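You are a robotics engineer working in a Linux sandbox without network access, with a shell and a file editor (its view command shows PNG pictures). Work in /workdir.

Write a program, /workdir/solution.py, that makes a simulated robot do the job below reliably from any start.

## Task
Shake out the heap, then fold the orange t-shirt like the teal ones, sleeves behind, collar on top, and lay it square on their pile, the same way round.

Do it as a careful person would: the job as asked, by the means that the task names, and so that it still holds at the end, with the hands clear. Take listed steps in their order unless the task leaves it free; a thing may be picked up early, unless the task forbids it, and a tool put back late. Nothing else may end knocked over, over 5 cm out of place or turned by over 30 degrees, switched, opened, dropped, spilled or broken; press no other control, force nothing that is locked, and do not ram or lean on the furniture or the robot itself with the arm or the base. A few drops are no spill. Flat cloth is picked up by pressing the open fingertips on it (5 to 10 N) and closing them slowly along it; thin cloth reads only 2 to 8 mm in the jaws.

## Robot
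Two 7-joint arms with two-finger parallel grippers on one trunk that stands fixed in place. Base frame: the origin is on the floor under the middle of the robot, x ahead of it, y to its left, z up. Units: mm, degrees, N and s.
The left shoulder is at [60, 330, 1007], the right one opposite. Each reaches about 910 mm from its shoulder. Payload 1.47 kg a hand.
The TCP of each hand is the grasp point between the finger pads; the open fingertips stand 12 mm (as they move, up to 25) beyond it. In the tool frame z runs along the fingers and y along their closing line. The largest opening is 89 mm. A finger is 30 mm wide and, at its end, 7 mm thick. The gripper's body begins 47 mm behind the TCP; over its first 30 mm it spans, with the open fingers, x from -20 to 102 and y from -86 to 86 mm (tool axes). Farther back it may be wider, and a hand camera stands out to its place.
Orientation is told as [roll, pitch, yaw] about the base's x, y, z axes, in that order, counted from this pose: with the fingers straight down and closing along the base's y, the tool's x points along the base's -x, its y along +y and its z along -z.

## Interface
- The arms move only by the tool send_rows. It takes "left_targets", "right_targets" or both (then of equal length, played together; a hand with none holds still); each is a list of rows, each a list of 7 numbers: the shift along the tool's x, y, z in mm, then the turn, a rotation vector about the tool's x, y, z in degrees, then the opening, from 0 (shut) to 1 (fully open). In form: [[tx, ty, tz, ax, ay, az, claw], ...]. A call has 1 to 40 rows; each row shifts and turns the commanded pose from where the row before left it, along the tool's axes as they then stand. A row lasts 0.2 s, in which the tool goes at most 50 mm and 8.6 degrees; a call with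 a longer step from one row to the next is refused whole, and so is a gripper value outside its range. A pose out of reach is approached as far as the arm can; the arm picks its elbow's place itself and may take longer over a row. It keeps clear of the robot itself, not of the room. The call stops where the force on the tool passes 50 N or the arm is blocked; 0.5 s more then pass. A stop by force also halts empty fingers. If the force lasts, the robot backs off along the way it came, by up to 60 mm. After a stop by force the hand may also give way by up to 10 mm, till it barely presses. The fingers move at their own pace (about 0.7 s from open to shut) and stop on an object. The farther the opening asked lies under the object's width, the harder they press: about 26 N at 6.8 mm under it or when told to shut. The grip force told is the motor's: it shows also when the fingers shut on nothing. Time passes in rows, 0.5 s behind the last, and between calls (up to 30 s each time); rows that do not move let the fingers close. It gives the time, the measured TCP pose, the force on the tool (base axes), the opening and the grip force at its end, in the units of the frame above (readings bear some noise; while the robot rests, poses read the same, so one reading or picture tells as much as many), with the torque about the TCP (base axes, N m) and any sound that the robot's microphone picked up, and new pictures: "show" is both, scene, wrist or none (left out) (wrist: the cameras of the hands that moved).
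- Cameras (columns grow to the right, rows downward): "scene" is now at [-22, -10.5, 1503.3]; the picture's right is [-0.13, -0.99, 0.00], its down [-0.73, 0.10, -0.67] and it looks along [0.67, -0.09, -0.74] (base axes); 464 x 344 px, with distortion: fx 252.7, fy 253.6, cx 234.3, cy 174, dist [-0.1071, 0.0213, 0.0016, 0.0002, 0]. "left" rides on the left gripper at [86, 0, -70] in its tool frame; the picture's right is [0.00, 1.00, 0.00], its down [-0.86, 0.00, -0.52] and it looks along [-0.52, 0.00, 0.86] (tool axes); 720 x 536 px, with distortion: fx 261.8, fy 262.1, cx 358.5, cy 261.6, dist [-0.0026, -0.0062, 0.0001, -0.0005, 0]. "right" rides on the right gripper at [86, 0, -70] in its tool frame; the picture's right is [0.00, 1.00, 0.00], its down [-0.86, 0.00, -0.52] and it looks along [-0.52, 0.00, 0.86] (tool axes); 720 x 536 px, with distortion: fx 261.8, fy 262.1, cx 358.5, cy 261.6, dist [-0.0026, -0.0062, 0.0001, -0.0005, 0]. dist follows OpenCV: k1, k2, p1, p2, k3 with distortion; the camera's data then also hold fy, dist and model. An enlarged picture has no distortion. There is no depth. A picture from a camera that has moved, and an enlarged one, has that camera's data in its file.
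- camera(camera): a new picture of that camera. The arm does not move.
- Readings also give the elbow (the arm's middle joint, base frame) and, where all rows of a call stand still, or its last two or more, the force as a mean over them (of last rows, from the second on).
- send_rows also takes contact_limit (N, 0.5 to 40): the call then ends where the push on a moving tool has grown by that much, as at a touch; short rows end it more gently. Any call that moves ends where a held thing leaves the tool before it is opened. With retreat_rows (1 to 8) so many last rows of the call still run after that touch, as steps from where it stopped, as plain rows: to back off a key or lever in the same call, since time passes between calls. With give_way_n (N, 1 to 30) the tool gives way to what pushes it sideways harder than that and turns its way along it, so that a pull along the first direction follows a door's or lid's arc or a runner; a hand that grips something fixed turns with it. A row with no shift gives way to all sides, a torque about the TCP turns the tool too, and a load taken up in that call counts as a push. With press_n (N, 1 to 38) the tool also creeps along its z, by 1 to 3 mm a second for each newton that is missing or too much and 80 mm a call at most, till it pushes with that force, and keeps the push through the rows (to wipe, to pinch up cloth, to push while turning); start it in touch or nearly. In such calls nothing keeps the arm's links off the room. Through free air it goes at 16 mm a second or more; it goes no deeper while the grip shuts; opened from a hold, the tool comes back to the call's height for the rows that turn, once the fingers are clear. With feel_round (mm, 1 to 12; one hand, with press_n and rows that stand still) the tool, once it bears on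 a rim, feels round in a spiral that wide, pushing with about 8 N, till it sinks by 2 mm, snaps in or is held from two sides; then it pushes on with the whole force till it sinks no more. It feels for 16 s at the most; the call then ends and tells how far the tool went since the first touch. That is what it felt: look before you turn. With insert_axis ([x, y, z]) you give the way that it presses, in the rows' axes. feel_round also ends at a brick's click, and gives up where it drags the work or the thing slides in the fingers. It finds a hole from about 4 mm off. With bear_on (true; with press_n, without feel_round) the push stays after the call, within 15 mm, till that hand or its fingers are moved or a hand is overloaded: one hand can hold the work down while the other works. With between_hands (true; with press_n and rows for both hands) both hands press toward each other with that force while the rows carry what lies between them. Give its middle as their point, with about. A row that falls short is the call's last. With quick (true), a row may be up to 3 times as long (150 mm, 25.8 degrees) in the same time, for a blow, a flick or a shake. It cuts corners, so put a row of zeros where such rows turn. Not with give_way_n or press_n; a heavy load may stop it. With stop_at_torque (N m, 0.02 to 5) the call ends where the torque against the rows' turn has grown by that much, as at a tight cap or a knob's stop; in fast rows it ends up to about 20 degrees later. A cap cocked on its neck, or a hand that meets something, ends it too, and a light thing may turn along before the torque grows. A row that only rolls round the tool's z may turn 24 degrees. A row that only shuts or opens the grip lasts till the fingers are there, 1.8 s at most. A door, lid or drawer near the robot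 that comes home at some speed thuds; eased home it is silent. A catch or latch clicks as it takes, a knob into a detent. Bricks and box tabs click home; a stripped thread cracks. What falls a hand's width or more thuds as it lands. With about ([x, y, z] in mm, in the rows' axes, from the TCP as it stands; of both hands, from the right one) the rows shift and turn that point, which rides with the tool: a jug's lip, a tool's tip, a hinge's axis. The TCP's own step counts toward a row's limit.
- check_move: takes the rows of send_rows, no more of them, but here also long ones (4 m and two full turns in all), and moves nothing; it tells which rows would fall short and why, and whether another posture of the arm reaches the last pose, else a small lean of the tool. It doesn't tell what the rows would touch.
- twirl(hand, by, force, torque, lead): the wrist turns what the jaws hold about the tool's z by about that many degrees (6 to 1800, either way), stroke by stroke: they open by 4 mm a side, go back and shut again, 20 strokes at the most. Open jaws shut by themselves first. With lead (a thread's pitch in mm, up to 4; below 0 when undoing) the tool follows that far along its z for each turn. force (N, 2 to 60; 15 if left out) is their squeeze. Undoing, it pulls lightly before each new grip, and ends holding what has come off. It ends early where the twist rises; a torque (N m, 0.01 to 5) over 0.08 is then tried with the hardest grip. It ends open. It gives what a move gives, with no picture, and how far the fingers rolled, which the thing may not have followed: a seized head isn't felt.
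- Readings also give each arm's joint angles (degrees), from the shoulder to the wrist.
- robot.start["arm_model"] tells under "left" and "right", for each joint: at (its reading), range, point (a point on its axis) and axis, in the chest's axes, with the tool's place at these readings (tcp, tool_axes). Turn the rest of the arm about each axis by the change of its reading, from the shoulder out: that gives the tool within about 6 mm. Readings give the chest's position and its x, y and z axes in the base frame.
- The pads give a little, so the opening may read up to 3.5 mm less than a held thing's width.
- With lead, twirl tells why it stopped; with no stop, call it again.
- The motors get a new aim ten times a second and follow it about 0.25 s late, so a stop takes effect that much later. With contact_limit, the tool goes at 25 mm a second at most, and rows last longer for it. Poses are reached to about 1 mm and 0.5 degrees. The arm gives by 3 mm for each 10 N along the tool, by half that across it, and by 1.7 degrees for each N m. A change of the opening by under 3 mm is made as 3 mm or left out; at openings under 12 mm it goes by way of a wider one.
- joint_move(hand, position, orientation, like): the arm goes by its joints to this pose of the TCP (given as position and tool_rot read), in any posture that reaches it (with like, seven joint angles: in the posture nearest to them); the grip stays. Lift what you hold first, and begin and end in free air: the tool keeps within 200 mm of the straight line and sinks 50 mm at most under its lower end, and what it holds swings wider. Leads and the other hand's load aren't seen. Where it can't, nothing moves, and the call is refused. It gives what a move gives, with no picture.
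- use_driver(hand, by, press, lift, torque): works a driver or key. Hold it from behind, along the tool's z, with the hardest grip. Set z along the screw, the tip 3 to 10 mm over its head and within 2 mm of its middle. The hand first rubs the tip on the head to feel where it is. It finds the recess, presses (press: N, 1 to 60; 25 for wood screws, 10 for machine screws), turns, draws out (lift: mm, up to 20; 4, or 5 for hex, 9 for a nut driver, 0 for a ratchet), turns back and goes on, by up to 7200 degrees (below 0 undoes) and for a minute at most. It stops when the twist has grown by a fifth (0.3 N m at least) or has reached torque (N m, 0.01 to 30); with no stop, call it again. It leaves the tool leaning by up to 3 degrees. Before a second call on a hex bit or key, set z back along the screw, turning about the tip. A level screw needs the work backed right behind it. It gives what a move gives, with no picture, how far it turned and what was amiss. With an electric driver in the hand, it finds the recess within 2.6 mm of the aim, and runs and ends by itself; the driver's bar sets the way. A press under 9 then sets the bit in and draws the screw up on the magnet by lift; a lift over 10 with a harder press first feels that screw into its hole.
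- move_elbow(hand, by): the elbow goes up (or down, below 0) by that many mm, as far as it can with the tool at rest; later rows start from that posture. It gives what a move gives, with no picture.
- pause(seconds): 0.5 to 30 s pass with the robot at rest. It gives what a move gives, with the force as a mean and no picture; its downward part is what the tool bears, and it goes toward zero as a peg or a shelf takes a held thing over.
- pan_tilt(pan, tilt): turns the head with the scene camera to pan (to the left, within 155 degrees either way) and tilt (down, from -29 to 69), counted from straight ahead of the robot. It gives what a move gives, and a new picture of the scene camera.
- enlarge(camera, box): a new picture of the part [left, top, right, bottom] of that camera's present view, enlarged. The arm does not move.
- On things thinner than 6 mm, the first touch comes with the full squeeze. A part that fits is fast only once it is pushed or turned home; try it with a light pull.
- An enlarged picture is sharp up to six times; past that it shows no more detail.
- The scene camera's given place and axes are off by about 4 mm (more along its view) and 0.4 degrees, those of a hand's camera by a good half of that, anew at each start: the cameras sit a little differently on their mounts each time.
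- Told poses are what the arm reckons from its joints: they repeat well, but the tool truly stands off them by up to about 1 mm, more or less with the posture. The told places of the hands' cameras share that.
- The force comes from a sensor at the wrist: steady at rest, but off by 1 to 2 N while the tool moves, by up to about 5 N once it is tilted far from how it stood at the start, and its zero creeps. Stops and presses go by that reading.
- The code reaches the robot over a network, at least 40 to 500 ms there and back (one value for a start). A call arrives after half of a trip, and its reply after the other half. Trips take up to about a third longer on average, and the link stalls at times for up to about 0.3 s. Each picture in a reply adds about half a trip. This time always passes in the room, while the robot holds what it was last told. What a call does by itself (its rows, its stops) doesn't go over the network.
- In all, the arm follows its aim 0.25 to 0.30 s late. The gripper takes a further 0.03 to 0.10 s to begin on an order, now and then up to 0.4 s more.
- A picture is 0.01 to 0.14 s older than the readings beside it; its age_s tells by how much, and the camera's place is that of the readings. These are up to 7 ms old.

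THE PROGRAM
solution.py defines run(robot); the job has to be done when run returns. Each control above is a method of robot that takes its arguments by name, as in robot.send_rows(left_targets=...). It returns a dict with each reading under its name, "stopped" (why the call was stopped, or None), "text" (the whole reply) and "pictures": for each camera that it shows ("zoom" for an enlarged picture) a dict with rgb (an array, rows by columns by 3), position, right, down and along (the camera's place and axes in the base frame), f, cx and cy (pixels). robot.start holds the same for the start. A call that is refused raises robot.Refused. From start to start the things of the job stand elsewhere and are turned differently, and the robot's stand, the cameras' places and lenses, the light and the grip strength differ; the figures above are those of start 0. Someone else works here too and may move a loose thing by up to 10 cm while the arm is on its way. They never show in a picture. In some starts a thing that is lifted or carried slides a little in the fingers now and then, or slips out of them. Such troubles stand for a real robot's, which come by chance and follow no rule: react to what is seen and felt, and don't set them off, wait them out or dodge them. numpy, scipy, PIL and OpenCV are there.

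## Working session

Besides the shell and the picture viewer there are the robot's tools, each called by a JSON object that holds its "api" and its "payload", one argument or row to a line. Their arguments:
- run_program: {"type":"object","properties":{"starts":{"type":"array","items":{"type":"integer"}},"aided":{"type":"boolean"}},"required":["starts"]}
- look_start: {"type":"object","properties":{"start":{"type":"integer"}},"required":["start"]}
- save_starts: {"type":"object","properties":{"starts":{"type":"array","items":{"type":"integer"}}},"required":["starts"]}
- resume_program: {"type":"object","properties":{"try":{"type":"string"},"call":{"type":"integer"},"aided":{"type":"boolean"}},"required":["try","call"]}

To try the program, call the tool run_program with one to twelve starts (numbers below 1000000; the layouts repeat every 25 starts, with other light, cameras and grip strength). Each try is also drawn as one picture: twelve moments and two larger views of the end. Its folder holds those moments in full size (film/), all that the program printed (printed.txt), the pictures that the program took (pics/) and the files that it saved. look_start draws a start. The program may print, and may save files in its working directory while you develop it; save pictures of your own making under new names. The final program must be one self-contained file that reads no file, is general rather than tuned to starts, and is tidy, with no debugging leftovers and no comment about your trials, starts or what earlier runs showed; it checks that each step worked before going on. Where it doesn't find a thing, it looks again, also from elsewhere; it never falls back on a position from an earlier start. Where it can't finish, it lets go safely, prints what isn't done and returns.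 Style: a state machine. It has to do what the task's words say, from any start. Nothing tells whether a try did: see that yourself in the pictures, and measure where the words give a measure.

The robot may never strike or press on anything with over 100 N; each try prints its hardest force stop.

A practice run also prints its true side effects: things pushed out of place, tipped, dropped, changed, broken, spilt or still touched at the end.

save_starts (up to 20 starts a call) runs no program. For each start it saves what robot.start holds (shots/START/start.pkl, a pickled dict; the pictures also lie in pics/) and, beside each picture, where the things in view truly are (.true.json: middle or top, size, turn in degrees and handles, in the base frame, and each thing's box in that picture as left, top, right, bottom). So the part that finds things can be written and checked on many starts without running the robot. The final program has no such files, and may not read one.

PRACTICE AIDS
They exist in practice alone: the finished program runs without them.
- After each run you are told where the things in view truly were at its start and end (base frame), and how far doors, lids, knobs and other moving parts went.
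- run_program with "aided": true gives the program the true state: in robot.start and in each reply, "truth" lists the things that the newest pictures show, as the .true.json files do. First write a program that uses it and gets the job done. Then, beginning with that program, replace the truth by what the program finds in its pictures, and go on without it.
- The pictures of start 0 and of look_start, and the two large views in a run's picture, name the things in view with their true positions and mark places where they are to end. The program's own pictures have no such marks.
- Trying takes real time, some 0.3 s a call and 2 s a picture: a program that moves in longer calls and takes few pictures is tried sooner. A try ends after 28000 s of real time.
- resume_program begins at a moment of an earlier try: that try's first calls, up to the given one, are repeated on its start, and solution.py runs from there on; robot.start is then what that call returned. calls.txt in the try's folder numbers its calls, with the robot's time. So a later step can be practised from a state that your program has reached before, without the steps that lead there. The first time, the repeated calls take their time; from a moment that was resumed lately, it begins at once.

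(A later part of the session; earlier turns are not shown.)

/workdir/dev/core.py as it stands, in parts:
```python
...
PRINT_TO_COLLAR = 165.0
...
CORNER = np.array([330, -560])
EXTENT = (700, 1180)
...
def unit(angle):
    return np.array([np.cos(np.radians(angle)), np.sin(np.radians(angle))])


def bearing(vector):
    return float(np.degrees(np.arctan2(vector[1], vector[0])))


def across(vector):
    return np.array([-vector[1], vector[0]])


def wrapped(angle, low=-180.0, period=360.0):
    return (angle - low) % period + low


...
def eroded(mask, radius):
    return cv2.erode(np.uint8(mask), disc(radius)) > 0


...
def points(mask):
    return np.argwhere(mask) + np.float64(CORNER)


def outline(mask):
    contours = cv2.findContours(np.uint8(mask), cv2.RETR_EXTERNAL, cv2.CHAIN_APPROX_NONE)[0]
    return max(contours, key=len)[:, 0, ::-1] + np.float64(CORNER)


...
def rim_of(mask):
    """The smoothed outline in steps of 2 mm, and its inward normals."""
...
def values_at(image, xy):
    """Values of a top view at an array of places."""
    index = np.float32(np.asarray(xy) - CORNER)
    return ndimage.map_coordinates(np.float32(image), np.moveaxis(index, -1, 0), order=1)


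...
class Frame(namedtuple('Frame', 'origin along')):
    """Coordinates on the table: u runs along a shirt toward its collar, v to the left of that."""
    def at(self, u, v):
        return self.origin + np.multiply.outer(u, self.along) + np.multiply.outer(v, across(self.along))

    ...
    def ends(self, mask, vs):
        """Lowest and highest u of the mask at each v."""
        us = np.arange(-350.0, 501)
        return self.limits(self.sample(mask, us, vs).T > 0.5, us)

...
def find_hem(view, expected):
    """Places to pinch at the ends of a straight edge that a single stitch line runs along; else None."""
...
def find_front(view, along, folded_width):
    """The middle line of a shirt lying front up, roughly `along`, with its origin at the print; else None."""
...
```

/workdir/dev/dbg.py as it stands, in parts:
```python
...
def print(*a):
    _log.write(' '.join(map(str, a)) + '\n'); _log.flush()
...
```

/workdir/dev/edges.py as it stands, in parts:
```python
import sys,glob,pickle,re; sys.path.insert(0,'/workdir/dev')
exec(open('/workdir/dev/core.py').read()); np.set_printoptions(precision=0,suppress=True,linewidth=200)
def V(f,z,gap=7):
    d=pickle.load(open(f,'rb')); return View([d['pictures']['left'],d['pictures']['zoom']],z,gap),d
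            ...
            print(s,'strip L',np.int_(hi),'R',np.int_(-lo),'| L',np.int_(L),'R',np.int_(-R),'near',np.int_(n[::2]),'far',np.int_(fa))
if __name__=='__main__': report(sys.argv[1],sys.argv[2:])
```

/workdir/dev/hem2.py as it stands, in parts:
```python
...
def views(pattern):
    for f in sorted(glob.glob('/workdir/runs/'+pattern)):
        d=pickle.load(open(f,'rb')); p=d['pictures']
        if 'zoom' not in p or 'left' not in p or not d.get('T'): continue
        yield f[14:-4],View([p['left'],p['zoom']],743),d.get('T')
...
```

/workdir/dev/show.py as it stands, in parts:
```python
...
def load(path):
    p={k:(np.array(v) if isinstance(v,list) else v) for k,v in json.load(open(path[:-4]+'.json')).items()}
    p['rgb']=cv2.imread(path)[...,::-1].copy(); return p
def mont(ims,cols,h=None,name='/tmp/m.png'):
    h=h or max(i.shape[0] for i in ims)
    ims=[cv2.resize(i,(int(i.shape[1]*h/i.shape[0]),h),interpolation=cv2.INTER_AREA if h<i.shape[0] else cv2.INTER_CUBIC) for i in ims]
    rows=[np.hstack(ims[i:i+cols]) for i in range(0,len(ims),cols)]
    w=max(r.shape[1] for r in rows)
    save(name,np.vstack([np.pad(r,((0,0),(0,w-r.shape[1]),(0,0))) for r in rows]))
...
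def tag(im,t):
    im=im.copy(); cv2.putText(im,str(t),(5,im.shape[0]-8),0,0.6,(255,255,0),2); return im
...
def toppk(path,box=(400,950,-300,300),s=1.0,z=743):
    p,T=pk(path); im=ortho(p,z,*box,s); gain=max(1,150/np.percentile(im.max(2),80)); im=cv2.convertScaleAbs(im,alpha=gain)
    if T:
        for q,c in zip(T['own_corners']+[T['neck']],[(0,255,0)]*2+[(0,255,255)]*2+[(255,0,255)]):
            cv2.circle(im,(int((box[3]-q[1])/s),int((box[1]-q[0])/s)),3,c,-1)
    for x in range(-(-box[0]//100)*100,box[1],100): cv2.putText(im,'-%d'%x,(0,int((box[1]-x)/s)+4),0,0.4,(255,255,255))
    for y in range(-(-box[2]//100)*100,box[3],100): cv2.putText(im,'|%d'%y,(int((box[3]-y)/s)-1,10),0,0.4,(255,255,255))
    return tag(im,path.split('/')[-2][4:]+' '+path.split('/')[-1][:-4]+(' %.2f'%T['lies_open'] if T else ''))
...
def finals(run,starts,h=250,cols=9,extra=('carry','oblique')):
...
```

View /tmp/m1.png

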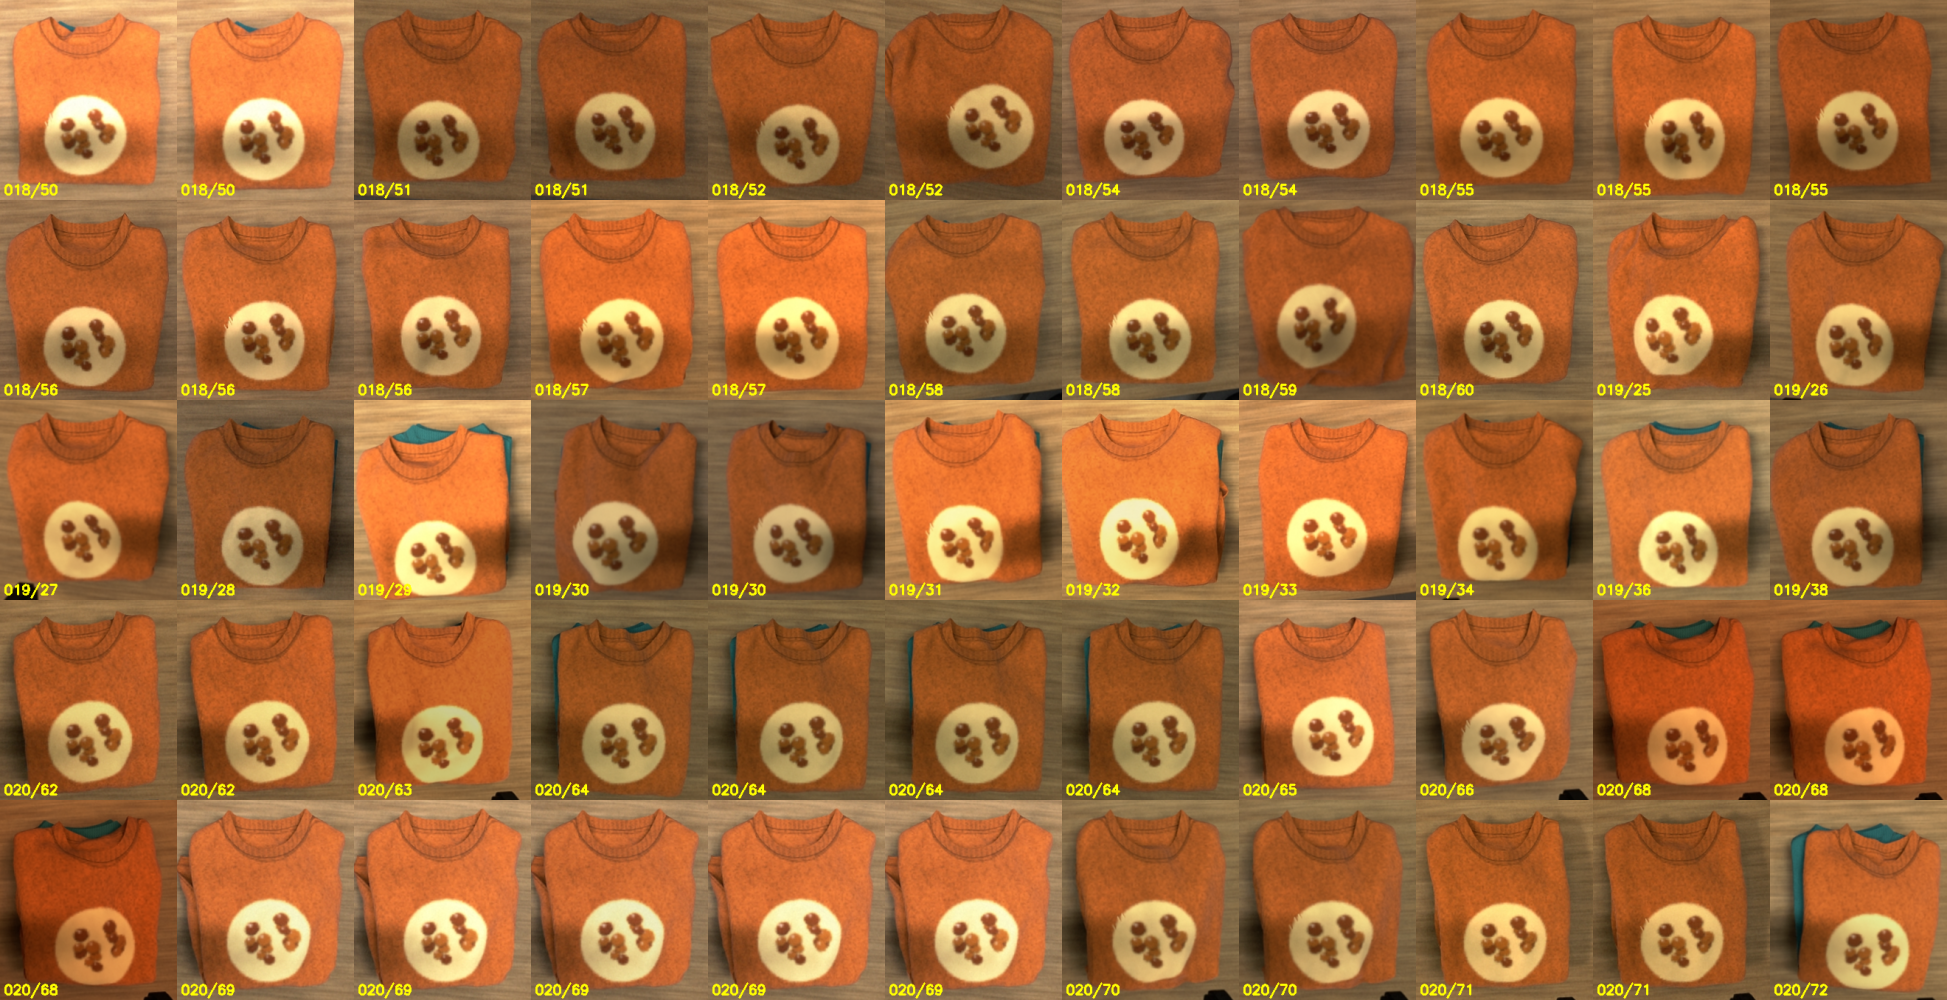

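View /tmp/m2.png

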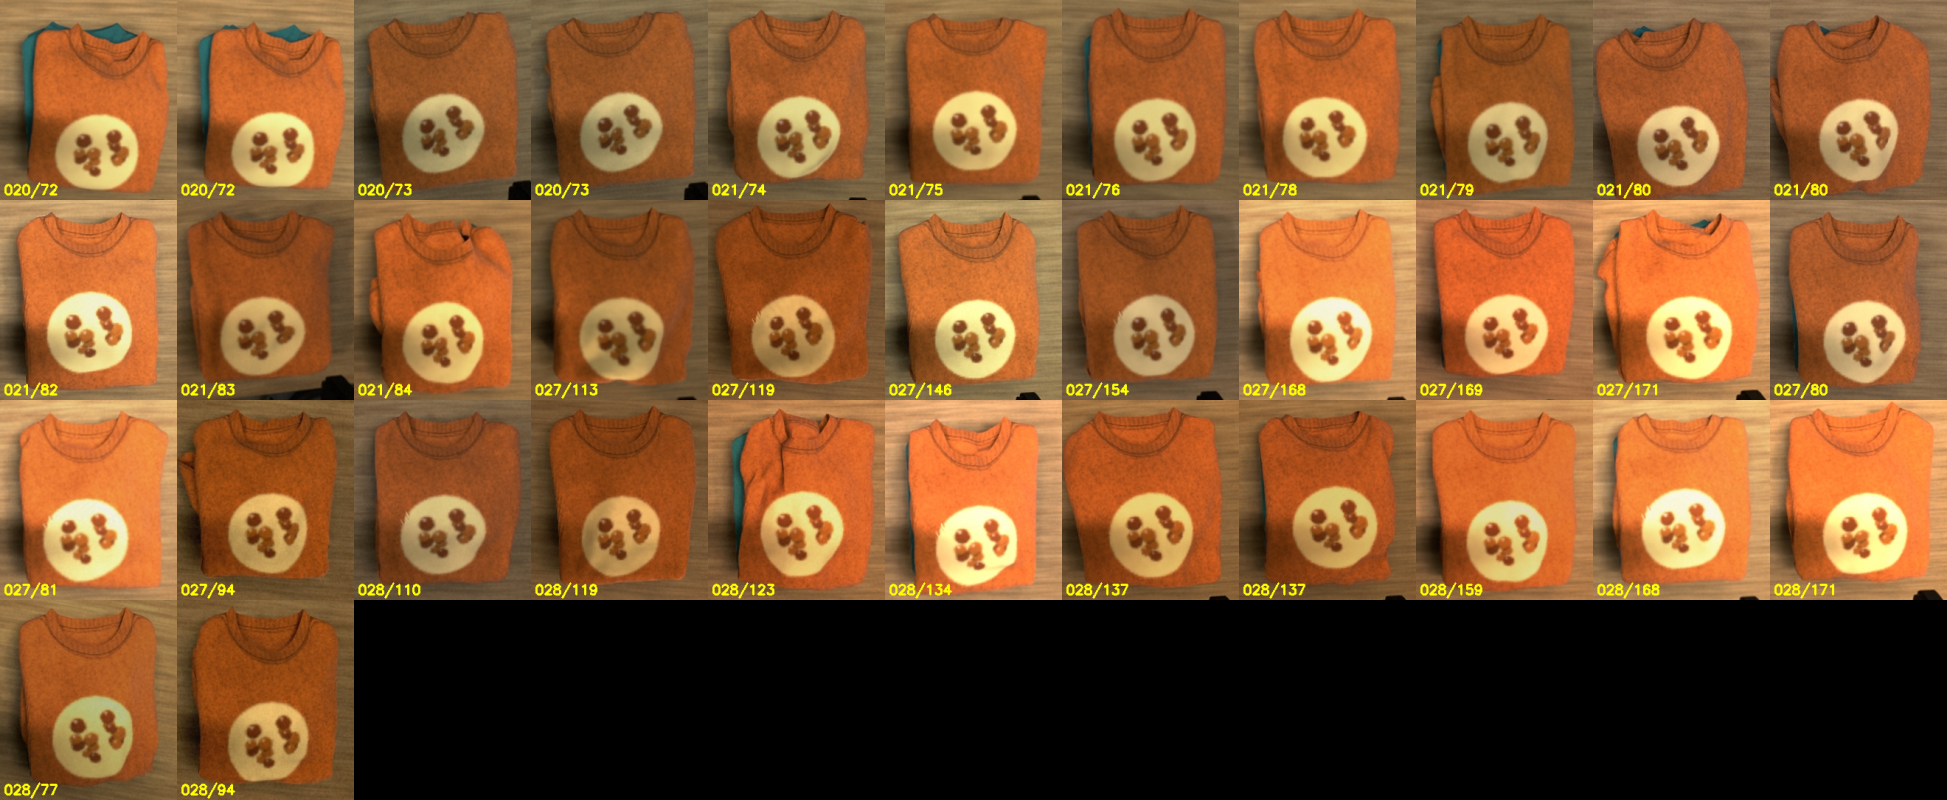

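```bash
cd /workdir/dev; cat > /tmp/smooth2.py <<'EOF'
import sys; sys.path.insert(0,'/workdir/dev')
from edges import *
from multiprocessing import Pool
def one(o):
    f=o[0]; v,d=V(f,794,35); P=d['P']; pf=Frame(np.array(P['centre'][:2]),unit(P['yaw']+90))
    fr=find_front(v,pf.along,183)
    name=f.split('/')[-2].replace('_start','/')+'/'+f.split('/')[-1][:2]
    if not fr: return name,None
    vs=np.arange(25.,71); nk=[]
    for s in (1,-1):
        far=fr.ends(v.shirt,s*vs)[1]; nk.append(vs[far>far.max()-2].mean())
    x,y=np.indices(EXTENT)+CORNER[:,None,None]; c=fr.at(PRINT_TO_COLLAR,0)
    plain=eroded(v.shirt,12)&eroded(~v.print,10)&(np.hypot(x-c[0],y-c[1])>72)
    level=np.log(np.float32(v.rgb).sum(2)+12)
    dark=cv2.GaussianBlur(level,(0,0),5)-cv2.GaussianBlur(level,(0,0),1.5)
    dd=np.sort(dark[plain])[::-1]
    T=d['T']; nv=(np.array(T['neck'][:2])-pf.origin)@across(pf.along)
    return name,(round(sum(nk)),[round(float(dd[k]),3) for k in (10,40,100)],int((dd>0.05).sum()),round(nv),round((c-pf.origin)@across(pf.along)),T['top_z'],int(v.print.sum()))
if __name__=='__main__':
    o=pickle.load(open('/tmp/finals.pkl','rb'))
    with Pool(2) as p: out=p.map(one,o)
    for n,r in sorted(out,key=lambda r:-(r[1][1][1] if r[1] else 9))[:22]: print(n,r)
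    print()
    for n,r in sorted(out,key=lambda r:(r[1][0] if r[1] else 0))[:12]: print(n,r)
    print(np.percentile([r[0] for n,r in out if r],[5,25,50,75,95]), np.percentile([r[5] for n,r in out if r],[5,25,50,75,95]))
EOF
time python3 /tmp/smooth2.py
```

```text
028/123/10 (66, [0.311, 0.254, 0.189], 496, -26, -10, 832.0, 10443)
027/94/12 (91, [0.33, 0.201, 0.147], 551, -9, -5, 825.0, 9496)
020/69/12 (104, [0.41, 0.19, 0.12], 370, -4, -2, 824.0, 10423)
020/69/15 (104, [0.427, 0.19, 0.12], 367, -4, -2, 824.0, 10418)
020/69/24 (104, [0.413, 0.188, 0.128], 372, -4, -2, 824.0, 10438)
020/69/21 (103, [0.41, 0.181, 0.123], 360, -4, -2, 824.0, 10428)
021/79/14 (99, [0.215, 0.181, 0.144], 357, -2, 0, 826.0, 9666)
027/171/20 (90, [0.233, 0.18, 0.15], 522, -14, -7, 828.0, 10563)
021/84/11 (71, [0.199, 0.176, 0.129], 340, 0, 12, 826.0, 9889)
020/69/18 (104, [0.403, 0.175, 0.119], 372, -4, -2, 824.0, 10418)
021/80/22 (90, [0.295, 0.174, 0.064], 234, 20, 20, 827.0, 9666)
018/52/22 (98, [0.167, 0.145, 0.122], 776, 16, 10, 825.0, 10646)
019/25/10 (121, [0.132, 0.104, 0.076], 420, -13, -23, 829.0, 9631)
018/59/23 (100, [0.121, 0.096, 0.075], 337, 8, 10, 819.0, 9782)
018/51/20 (97, [0.105, 0.078, 0.065], 318, 4, 4, 824.0, 9426)
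021/83/10 (96, [0.086, 0.074, 0.062], 270, 5, 13, 829.0, 9746)
028/137/25 (101, [0.084, 0.072, 0.062], 285, 6, 10, 825.0, 10347)
019/32/10 (100, [0.082, 0.071, 0.061], 211, 21, 18, 826.0, 9868)
028/119/11 (100, [0.089, 0.071, 0.059], 209, 0, 4, 822.0, 9397)
018/56/31 (98, [0.081, 0.069, 0.059], 299, 6, 9, 822.0, 9709)
018/60/11 (101, [0.073, 0.067, 0.06], 286, 12, 17, 821.0, 9443)
018/55/22 (99, [0.086, 0.066, 0.054], 159, -2, -3, 820.0, 9875)

028/123/10 (66, [0.311, 0.254, 0.189], 496, -26, -10, 832.0, 10443)
021/84/11 (71, [0.199, 0.176, 0.129], 340, 0, 12, 826.0, 9889)
019/30/22 (78, [0.09, 0.064, 0.052], 125, -2, -5, 827.0, 9467)
021/75/10 (85, [0.061, 0.052, 0.047], 59, 1, 13, 825.0, 9909)
020/63/14 (90, [0.057, 0.052, 0.045], 52, 1, 10, 824.0, 9575)
020/65/13 (90, [0.066, 0.056, 0.049], 90, 1, 10, 826.0, 9896)
020/72/13 (90, [0.056, 0.048, 0.043], 31, -31, -29, 827.0, 8889)
020/72/16 (90, [0.06, 0.052, 0.046], 47, -31, -30, 827.0, 8826)
020/72/19 (90, [0.057, 0.049, 0.044], 35, -29, -28, 827.0, 8681)
021/80/22 (90, [0.295, 0.174, 0.064], 234, 20, 20, 827.0, 9666)
027/171/20 (90, [0.233, 0.18, 0.15], 522, -14, -7, 828.0, 10563)
020/64/13 (91, [0.082, 0.065, 0.055], 173, -15, -14, 826.0, 10076)
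[ 90.  95.  98. 100. 104.] [819. 823. 825. 827. 830.]
real	0m30.703s
user	0m51.702s
sys	0m3.451s
```

```bash
cd /workdir/dev; cat > /tmp/sh.py <<'EOF'
import glob,re,pickle,numpy as np,sys,ast
rows=[]
for r in sorted(glob.glob('/workdir/runs/0[12]*_start*')):
    if int(r.split('/')[-1][:3])<16: continue
    try: L=open(r+'/log.txt').read()
    except: continue
    blocks=re.split(r'^== ',L,flags=re.M)[1:]
    pk=sorted(glob.glob(r+'/*.pkl')); shk=[f for f in pk if f.endswith(('_shake_out.pkl',))]
    out=[]; k=0
    for i,b in enumerate(blocks):
        n=b.split()[0]
        if n in('shake_out','spread'):
            m=re.search(r'Hanging\(depth=([\d.]+), middle=([-\d.e]+), print_seen=(\w+)',b)
            if not m: out.append(n[:2]+'?'); continue
            ls=b.split('\n'); j=[a for a,l in enumerate(ls) if 'find_hanging' in l][0]
            q=[l for l in ls[:j] if l.startswith('#') and 'lift_and_shake' in l][-1]
            p=[np.array(ast.literal_eval(x)) for x in re.findall(r'[lr] (\[[-\d, ]+\]) op',q)]
            T=[l for l in ls[:j] if l.strip().startswith('T ')]
            T=T[-1].strip()[2:]; oc=np.array(ast.literal_eval(T[:T.index(']]')+2])); nk=np.array(ast.literal_eval(T[T.index(']]')+3:].split(']')[0]+']'))
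            feats=np.r_[oc,[nk]]; lab=''
            for h in p:
                d=np.linalg.norm(feats-h,axis=1); lab+=('HhSsN'[d.argmin()] if d.min()<75 else '.')
            out.append('%s:%s/%d/%d'%(n[:2],lab,abs(p[0][1]-p[1][1]),float(m[1])))
            rows.append((r,n,lab,abs(p[0][1]-p[1][1]),float(m[1]),float(m[2]),m[3]))
        elif n in('tuck','fetch','stack'): out.append(n[0].upper())
    s=' '.join(out)
    if len(sys.argv)>1: print(r.split('/')[-1].replace('_start','/'),s)
pickle.dump(rows,open('/tmp/shrows.pkl','wb'))
EOF
python3 /tmp/sh.py v | sed 's/sh://g' | grep -E '^(019|02)' | cut -c1-330
```

```text
019/25 sS/419/282 sp:Hh/285/424 T T S F NH/436/228 .H/232/424 .N/340/306 sN/267/424 sh/484/312
019/26 Ss/462/264 sp:hH/279/416 sp:Hh/309/410 T T S F NH/342/238 hH/266/416 hN/420/244 HN/379/299
019/27 Ss/458/274 sp:hH/272/422 sp:Hh/290/414 T T S F SH/382/302 hH/240/428
019/28 Ss/467/274 sp:hH/276/414 sp:Hh/305/404 T T S
019/29 Ss/466/262 sp:hH/292/416 sp:Hh/299/406 T T S F NH/321/230 s./376/380 sS/367/350
019/30 sS/423/274 sp:Hh/279/428 T T S F Nh/364/238 sh/393/300 sS/398/360 sp:Hh/289/418 T T S
019/31 Ss/464/284 sp:hH/279/432 sp:Hh/293/422 T T S
019/32 sS/468/320 sp:Hh/276/432 T T S F SH/391/286 sH/321/428 sh? sh? sh?
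019/33 sS/470/318 sp? HS/425/274 sS/430/332 sp:Hh/280/434 T T S F NS/256/210
019/34 Ss/456/296 sp:hH/277/434 sp:Hh/302/426 T T S F NH/396/284 F Nh/436/208 NH/366/299 hH/242/420
019/36 Ss/422/274 sp:hH/287/414 sp:Hh/299/408 T T S F Nh/403/234 Hh/264/428 HN/344/300
019/38 Ss/458/278 sp:hH/281/418 sp:Hh/305/408 T T S F NH/375/290 F Nh/438/214
020/62 sS/474/290 sp:Hh/296/420 T T S
020/63 Ss/403/280 sp:hH/286/420 sp:Hh/301/404 T T S
020/64 sS/398/280 sp:Hh/278/422 T T S
020/65 sS/471/308 sp:Hh/288/430 T T S
020/66 Ss/458/292 sp:hH/287/430 sp:Hh/294/412 T T S
020/67 Ss/407/278 sp:hH/277/430 SH/454/260 Ss/365/360 Hs/316/422 HS/484/318 sS/447/352 sp:Hh/293/434
020/68 Ss/464/274 sp:hH/286/420 sp:Hh/293/408 T T S
020/69 Ss/469/268 sp:hH/277/424 sp:Hh/277/394 sp:Hh/285/386 T T S F
020/70 sS/403/285 sp:Hh/286/422 T T S
020/71 Ss/394/278 sp:hH/277/420 sp:Hh/294/408 T T S
020/72 sS/396/284 sp:Hh/281/432 T T S
020/73 sS/416/288 sp:Hh/284/430 T T S
021/74 Ss/462/268 sp:hH/277/406 sp:Hh/299/408 T T S
021/75 sS/418/280 sp:Hh/276/428 T T S
021/76 Ss/408/220 .s/312/384 .S/344/354 sS/403/356 sp:Hh/289/414 T HN/382/306 hN/422/294 hs/461/268 Ss/400/360 sp:hH/263/404 sp:Hh/288/400 T T S
021/77 Ss/396/272 sp:hH/280/428 sp:Hh/298/416 T T S F sS/316/146 HS/486/300 Hs/314/424 Ss/371/332 SH/461/318 sH/325/430 sh?
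021/78 Ss/460/274 sp:hH/285/422 sp:Hh/301/424 T T S
021/79 Ss/388/282 sp:hH/274/412 sp:Hh/300/406 T T S
021/80 sS/461/288 sp:Hh/282/418 T T S F NH/344/246 sH/344/378 sS/415/332 sp:Hh/280/426 T T S F sh? Nh/397/234
021/81 Ss/469/266 sp:hH/274/426 sp:Hh/301/412 T T HN/376/222 hN/370/336 hH/230/426 NH/362/342 NS/247/430 sp? sh/470/280 sS/429/342 sp:Hh/292/406 T
021/82 sS/423/272 sp:Hh/282/424 T T S
021/83 sS/416/292 sp:Hh/288/432 T T S
021/84 Ss/466/278 sp:hH/273/428 sp:Hh/300/422 T T S
021/94 
026/59 
026/68 
026/75 
026/77 
026/80 
026/94 
027/113 Ss/458/266 sp:hH/282/416 sp:Hh/295/410 T T S
027/119 Ss/411/286 sp:hH/280/424 sp:Hh/299/414 T T S F NH/389/248 sh? NH/395/298 Nh/405/294 sh/494/302 sS/426/358 sp:Hh/309/426 T HN/413/238
027/128 Ss/417/250 sp:hH/281/424 sp:Hh/307/420 .N/385/282 hN/371/316 hH/247/406 NH/420/332 Nh/396/272 Hh/257/428 HN/387/298 hN/412/300 hH/214/426 NH/439/290 sh? F .h/435/194
027/146 Ss/394/276 sp:hH/273/426 sp:Hh/303/412 T T S
027/154 Ss/402/286 sp:hH/285/430 SH/426/254 Ss/390/342 sp:hH/285/432 sp:Hh/294/426 T T S
027/168 Ss/403/268 sp:hH/273/402 sp:Hh/303/384 T T HN/374/220 HS/439/166 sh? Hs/291/342 Ss/400/316 sp:hH/283/400 sp:Hh/291/390 T T S
027/169 Ss/402/294 sp:hH/293/434 sp:Hh/304/426 T T S
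027/171 Ss/406/270 sp:hH/288/422 SH/419/292 Ss/424/342 sp? hs/432/224 Ss/433/310 sp:hH/286/424 sp:Hh/299/406 T T S F
027/77 Ss/395/278 sp:hH/284/428 sp:Hh/315/372 sp:Hh/294/364 Nh/379/318 NH/357/334 SH/431/330 Ss/411/348 sp:hH/279/430 SH/438/294 Ss/410/352 sp:hH/290/428 sp:Hh/294/424 T T
027/80 sS/467/290 sp:Hh/278/418 T HN/358/310 hN/418/296 hs/470/290 Ss/403/336 sp:hH/281/424 sp:Hh/294/410 T T S
027/81 Ss/472/278 sp:hH/275/416 sp:Hh/286/418 T T S
027/94 Ss/401/284 sp:hH/278/422 sp:Hh/301/418 T T T S F Nh/316/250 sh/482/304 sS/457/332 sp:Hh/288/432 T .h/440/248 sh? sS/434/312
028/110 sS/472/296 sp:Hh/289/426 T T S
028/119 Ss/442/298 sp:hH/277/424 sp:Hh/302/416 T T S
028/123 sS/413/282 sp:Hh/283/418 T T S
028/126 Ss/404/126 Hs/278/400 hN/436/278 hH/219/388 NH/379/264 Nh/385/230 Sh/307/424 NH/460/242 hH/238/416 Ss/306/358 sp:hH/256/420 sh? sh? sh? F SH/487/216
028/128 Ss/406/248 sp? sp:hH/310/418 sp:Hh/302/416 sh? sh? sh? F HN/400/136 HS/477/204 hS/330/416 sh? sh? sh? F hs/415/328 hS/324/420 HN/380/269 HS/408/316 sh?
028/134 Ss/391/274 sp:hH/273/420 sp:Hh/292/426 T T S
028/137 sS/472/296 sp:Hh/285/416 T T S F Nh/449/252 Hh/257/432 sS/377/290 sp:Hh/284/420 T T S
028/159 Ss/393/266 sp:hH/280/414 sp:Hh/292/410 T T S
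028/168 Ss/367/276 .s/320/350 .S/335/350 sS/413/334 sp:Hh/278/412 T T S
028/171 Ss/414/268 sp:hH/282/422 SH/464/256 Ss/376/340 sp:hH/288/414 sp:Hh/301/400 T T S
028/77 Ss/403/274 sp:hH/283/422 sp:Hh/296/416 T T S
028/94 Ss/408/274 sp:hH/285/426 SH/437/240 Ss/434/342 sp:hH/298/428 sp:Hh/292/422 T T S
```

```bash
cd /workdir/dev; cat > /tmp/cache.py <<'EOF'
import sys; sys.path.insert(0,'/workdir/dev')
from edges import *
import types,os
from multiprocessing import Pool
def one(f):
    try: v,d=V(f,743)
    except Exception: return None
    if v.shirt.sum()<8000 or not d['T']: return None
    c=points(v.shirt).mean(0)
    if abs(c[1])>180: return None
    sl=(slice(30,620),slice(260,900))
    return dict(f=f,rgb=cv2.imencode('.png',v.rgb[sl])[1],shirt=np.packbits(v.shirt),prn=np.packbits(v.print),T=d['T'])
if __name__=='__main__':
    fs=[]
    for r in sorted(glob.glob('/workdir/runs/0[12]*_start*')):
        if int(r.split('/')[-1][:3])<16: continue
        a=sorted(glob.glob(r+'/*.pkl')); first=True; prev=''
        for f in a:
            t=f.split('/')[-1][3:-4]
            if t=='shake_out' and first: first=False; continue
            if t in('shake_out','recover') and not (t==prev=='recover'): fs.append(f)
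            prev=t
    print(len(fs))
    with Pool(2) as p: out=[o for o in p.map(one,fs) if o]
    pickle.dump(out,open('/tmp/views.pkl','wb')); print(len(out))
EOF
time python3 /tmp/cache.py
```

```text
253
252
real	0m53.439s
user	1m27.505s
sys	0m6.877s
```

```bash
cd /workdir/dev; cat > /tmp/vw.py <<'EOF'
import sys; sys.path.insert(0,'/workdir/dev')
from edges import *
import types
from show import mont, tag
def views():
    for o in pickle.load(open('/tmp/views.pkl','rb')):
        rgb=np.zeros(EXTENT+(3,),np.uint8); rgb[30:620,260:900]=cv2.imdecode(o['rgb'],1)
        u=lambda b: np.unpackbits(b)[:EXTENT[0]*EXTENT[1]].reshape(EXTENT)>0
        T=o['T']; yield types.SimpleNamespace(rgb=rgb,shirt=u(o['shirt']),print=u(o['prn']),T=T,name=o['f'].split('/')[-2].replace('_start','/')+'/'+o['f'].split('/')[-1][:2],feats=np.array(T['own_corners']+[T['neck']],float)[:,:2])
def label(v,p,r=70):
    d=np.linalg.norm(v.feats-p,axis=1); return 'HhSsN'[d.argmin()] if d.min()<r else '.'
def pic(v,marks=(),t=''):
    im=v.rgb.copy()
    for q,c in zip(v.feats,[(0,255,0)]*2+[(0,255,255)]*2+[(255,0,255)]): cv2.circle(im,tuple(np.int32(q-CORNER)[::-1].tolist()),4,c,-1)
    for q,c in marks: cv2.circle(im,tuple(np.int32(q-CORNER)[::-1].tolist()),12,c,2)
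    return tag(np.ascontiguousarray(im[80:580,290:830][::-1,::-1]),v.name+' '+t)
EOF
cat > /tmp/e1.py <<'EOF'
exec(open('/tmp/vw.py').read())
from collections import Counter
C=Counter(); bad=[];none=[]
for v in views():
    h=find_hem(v,None)
    if not h: C['none']+=1; none.append(pic(v)); continue
    l=''.join(label(v,c,90) for c in h.corners); k='ok' if l.upper()=='HH' else 'bad'; C[k]+=1
    if k=='bad': bad.append(pic(v,[(c,(255,255,255)) for c in h.corners],l))
print(C); mont(bad[:32],8,230,'/tmp/m1.png'); mont(none[::max(1,len(none)//40)][:40],8,230,'/tmp/m2.png')
EOF
time python3 /tmp/e1.py
```

```text
Counter({'none': 151, 'ok': 96, 'bad': 5})
real	0m11.087s
user	0m10.516s
sys	0m0.329s
```

View /tmp/m1.png

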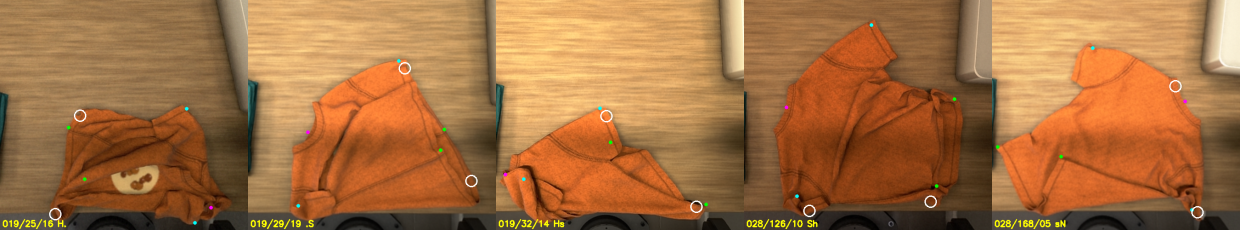

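View /tmp/m2.png

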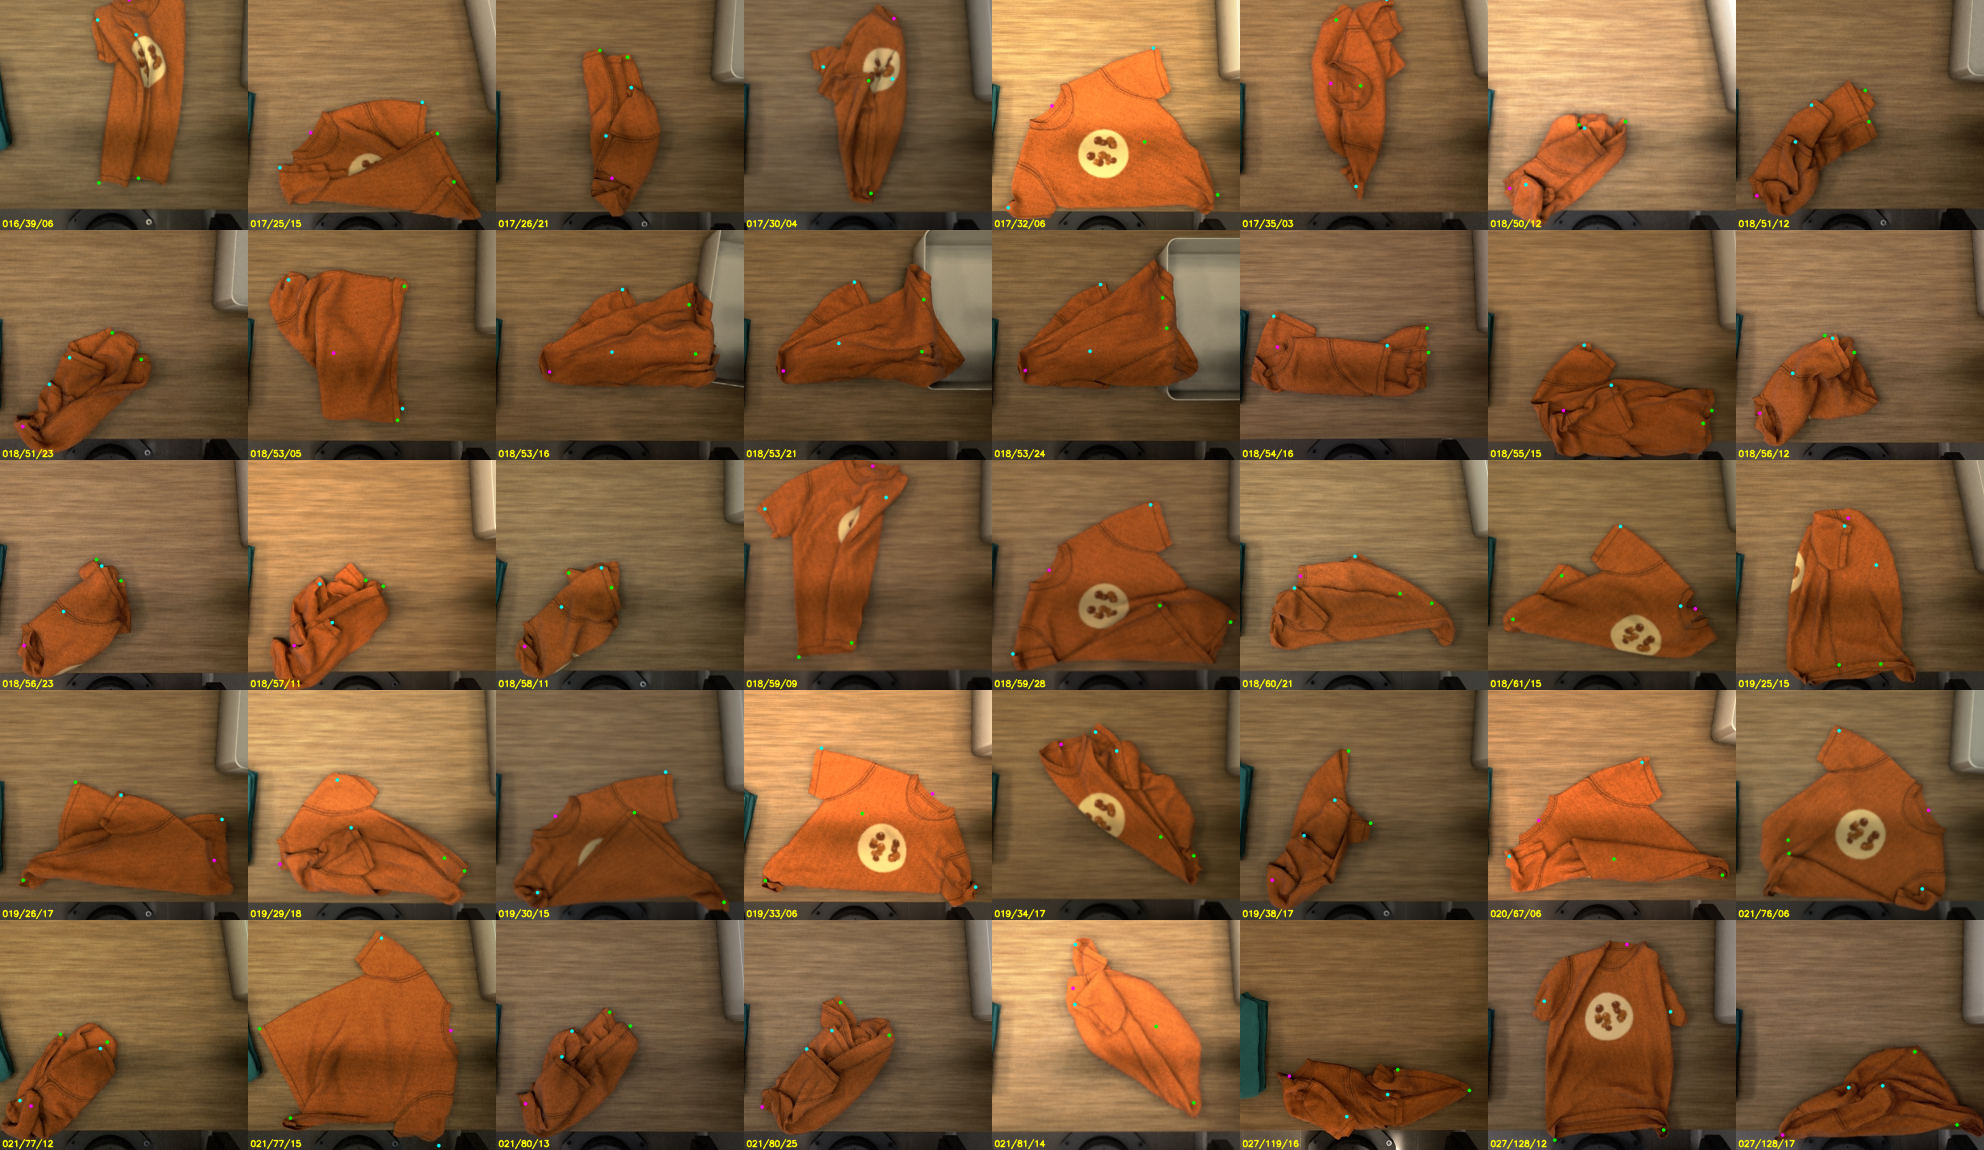

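```bash
cd /workdir/dev; cat > /tmp/e2.py <<'EOF'
exec(open('/tmp/vw.py').read())
from collections import Counter
def seam(view):
    rim, inward = rim_of(view.shirt)
    depths = np.arange(-2.0, 30)
    level = values_at(np.log(np.float32(view.rgb).sum(2) + 12), rim + depths[:, None, None] * inward)
    level = ndimage.gaussian_filter(level, (0.6, 2.5), mode=('nearest', 'wrap'))
    dip = np.min([np.roll(level, k, 0) for k in (-6, -5, -4, -3, 3, 4)], 0) - level
    weight = np.interp(depths, (3, 4, 9, 19, 23), (0, 0.5, 1, 1, 0))
    s=(np.clip((dip - 0.03) / 0.05, 0, 1) * weight[:, None]); stitch = s.max(0)
    before, after = rim - np.roll(rim, 9, 0), np.roll(rim, -9, 0) - rim
    bend = wrapped(np.degrees(np.arctan2(*after.T[::-1]) - np.arctan2(*before.T[::-1])))
    return rim,stitch,bend,depths[(dip*weight[:,None]).argmax(0)]
def cands(view):
    rim,stitch,bend,dep=seam(view); n=len(rim)
    corner = np.clip(bend / 75, -0.3, 1) + bend / 2000
    total = np.cumsum(np.r_[0, np.tile(stitch - np.maximum(-bend - 20, 0) / 6, 2)])
    first, count = np.meshgrid(np.arange(n), np.arange(30, 62), indexing='ij')
    last = (first + count) % n
    chord = np.linalg.norm(rim[last] - rim[first], axis=2)
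    score = (total[first + count-4] - total[first+4]) / (count-8) + 0.4 * (corner[first] + corner[last]) - 1.5 * (1 - chord / (2 * count))
    out=[]
    for _ in range(3):
        b=np.unravel_index(score.argmax(),score.shape); f,l,c=first[b],last[b],count[b]
        if score[b]<0.9: break
        idx=np.arange(f+5,f+c-5)%n
        pit=-min(bend[np.arange(f-55,f-10)%n].min(),bend[np.arange(l+10,l+55)%n].min())
        out.append(dict(score=score[b],a=rim[f],b=rim[l],chord=chord[b],dep=np.median(dep[idx]),pit=pit,st=stitch[idx].mean()))
        mid=(first+count//2-(f+c//2)+n//2)%n-n//2; score[abs(mid)<50]=-9
    return out
if __name__=='__main__':
    R=[]
    for v in views():
        for c in cands(v):
            m=(c['a']+c['b'])/2; d=np.linalg.norm(v.feats-m,axis=1); c['true']=d[2:4].min()<75; c['name']=v.name; c['pic']=pic(v,[(c['a'],(255,255,255)),(c['b'],(255,255,255))],'%.2f d%d p%d'%(c['score'],c['dep'],c['pit'])); R.append(c)
    for k in (True,False):
        r=[c for c in R if c['true']==k]; print(k,len(r))
        for f in ('score','chord','dep','pit','st'): print('  ',f,np.round(np.percentile([c[f] for c in r],[5,25,50,75,95]),2).tolist())
    bad=sorted([c for c in R if not c['true']],key=lambda c:-c['score']); mont([c['pic'] for c in bad[:32]],8,230,'/tmp/m1.png')
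EOF
time python3 /tmp/e2.py
```

```text
True 206
   score [0.93, 1.18, 1.41, 1.68, 1.75]
   chord [55.84, 58.89, 71.05, 89.14, 96.42]
   dep [10.0, 13.0, 14.0, 15.0, 17.0]
   pit [19.87, 48.17, 70.54, 80.21, 87.35]
   st [0.59, 0.87, 1.0, 1.0, 1.0]
False 429
   score [0.94, 1.11, 1.25, 1.41, 1.45]
   chord [56.53, 60.72, 81.71, 105.63, 121.42]
   dep [10.0, 12.0, 13.0, 14.0, 18.0]
   pit [3.34, 7.69, 16.06, 35.79, 71.53]
   st [0.55, 0.79, 0.97, 1.0, 1.0]
real	0m13.337s
user	0m12.523s
sys	0m0.880s
```

View /tmp/m1.png

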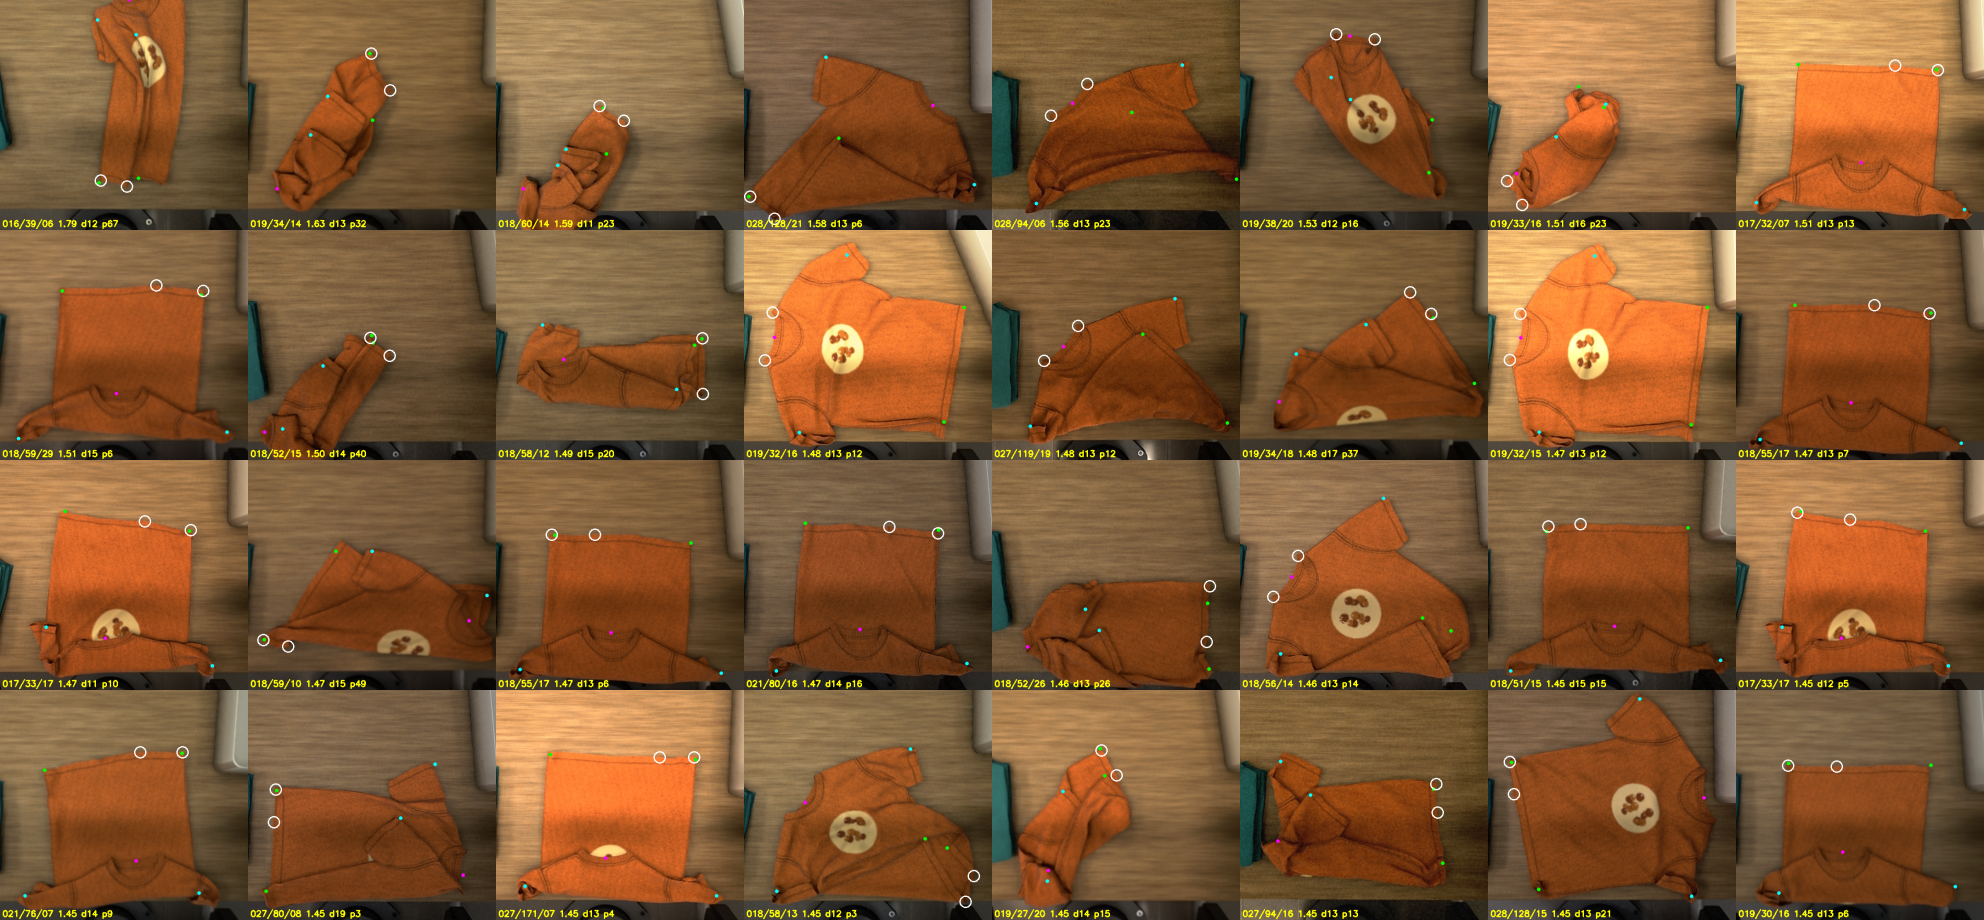

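```bash
cd /workdir/dev; cat > /tmp/e3.py <<'EOF'
src=open('/tmp/e2.py').read(); exec(src[:src.index('def cands')])
def cuffs(view):
    rim,stitch,bend,dep=seam(view); n=len(rim)
    corner = np.clip(bend / 75, -0.3, 1) + bend / 2000
    total = np.cumsum(np.r_[0, np.tile(stitch - np.maximum(-bend - 20, 0) / 6, 2)])
    first, count = np.meshgrid(np.arange(n), np.arange(28, 56), indexing='ij')
    last = (first + count) % n
    chord = np.linalg.norm(rim[last] - rim[first], axis=2)
    pit=np.clip(-ndimage.minimum_filter1d(bend,41,mode='wrap')/70,0,1)
    before,after=pit[(first-30)%n],pit[(last+30)%n]
    score = (total[first + count-4] - total[first+4]) / (count-8) + 0.8 * np.minimum(corner[first], corner[last]) - 1.5 * (1 - chord / (2 * count)) + 0.6*np.maximum(before,after)
    out=[]
    for _ in range(2):
        b=np.unravel_index(score.argmax(),score.shape); f,l,c=first[b],last[b],count[b]
        if score[b]<1.4: break
        a,bb=(rim[f],rim[l]) if after[b]>before[b] else (rim[l],rim[f])
        out.append(dict(score=score[b],a=a,b=bb,chord=chord[b],inward=unit(bearing(across(rim[l]-rim[f])))))
        mid=(first+count//2-(f+c//2)+n//2)%n-n//2; score[abs(mid)<80]=-9
    return out
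if __name__=='__main__':
    R=[]
    for v in views():
        for c in cuffs(v):
            m=(c['a']+c['b'])/2; d=np.linalg.norm(v.feats-m,axis=1); c['true']=d[2:4].min()<75; c['name']=v.name; c['v']=v; R.append(c)
    for t in (1.4,1.6,1.7,1.8,1.9,2.0,2.1): print(t,sum(c['true'] for c in R if c['score']>t),sum(not c['true'] for c in R if c['score']>t))
    good=[c for c in R if c['score']>1.75]
    for k in (-.3,0,.3,.6,1):
        C=Counter()
        for c in good:
            v=c['v']; rim=outline(v.shirt); w=c['inward']+k*unit(bearing(c['b']-c['a'])); e=rim[(rim@w).argmax()]; C[label(v,e,90).upper()]+=1
        print(k,C)
    ims=[]
    for c in good:
        v=c['v']; rim=outline(v.shirt); w=c['inward']+.3*unit(bearing(c['b']-c['a'])); e=rim[(rim@w).argmax()]
        ims.append(pic(v,[(c['a'],(255,255,255)),(c['b'],(0,0,255)),(e,(255,0,0))],'%.2f'%c['score']))
    print(len(ims)); mont(ims[::2][:48],8,230,'/tmp/m1.png')
EOF
time python3 /tmp/e3.py
```

```text
1.4 157 97
1.6 126 33
1.7 112 12
1.8 103 4
1.9 99 1
2.0 90 1
2.1 79 1
-0.3 Counter({'S': 64, 'N': 35, '.': 11, 'H': 6})
0 Counter({'S': 68, 'N': 33, '.': 8, 'H': 7})
0.3 Counter({'S': 70, 'N': 23, 'H': 12, '.': 11})
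0.6 Counter({'S': 66, 'H': 34, '.': 9, 'N': 7})
1 Counter({'S': 62, 'H': 43, '.': 8, 'N': 3})
116
real	0m11.653s
user	0m10.756s
sys	0m1.109s
```

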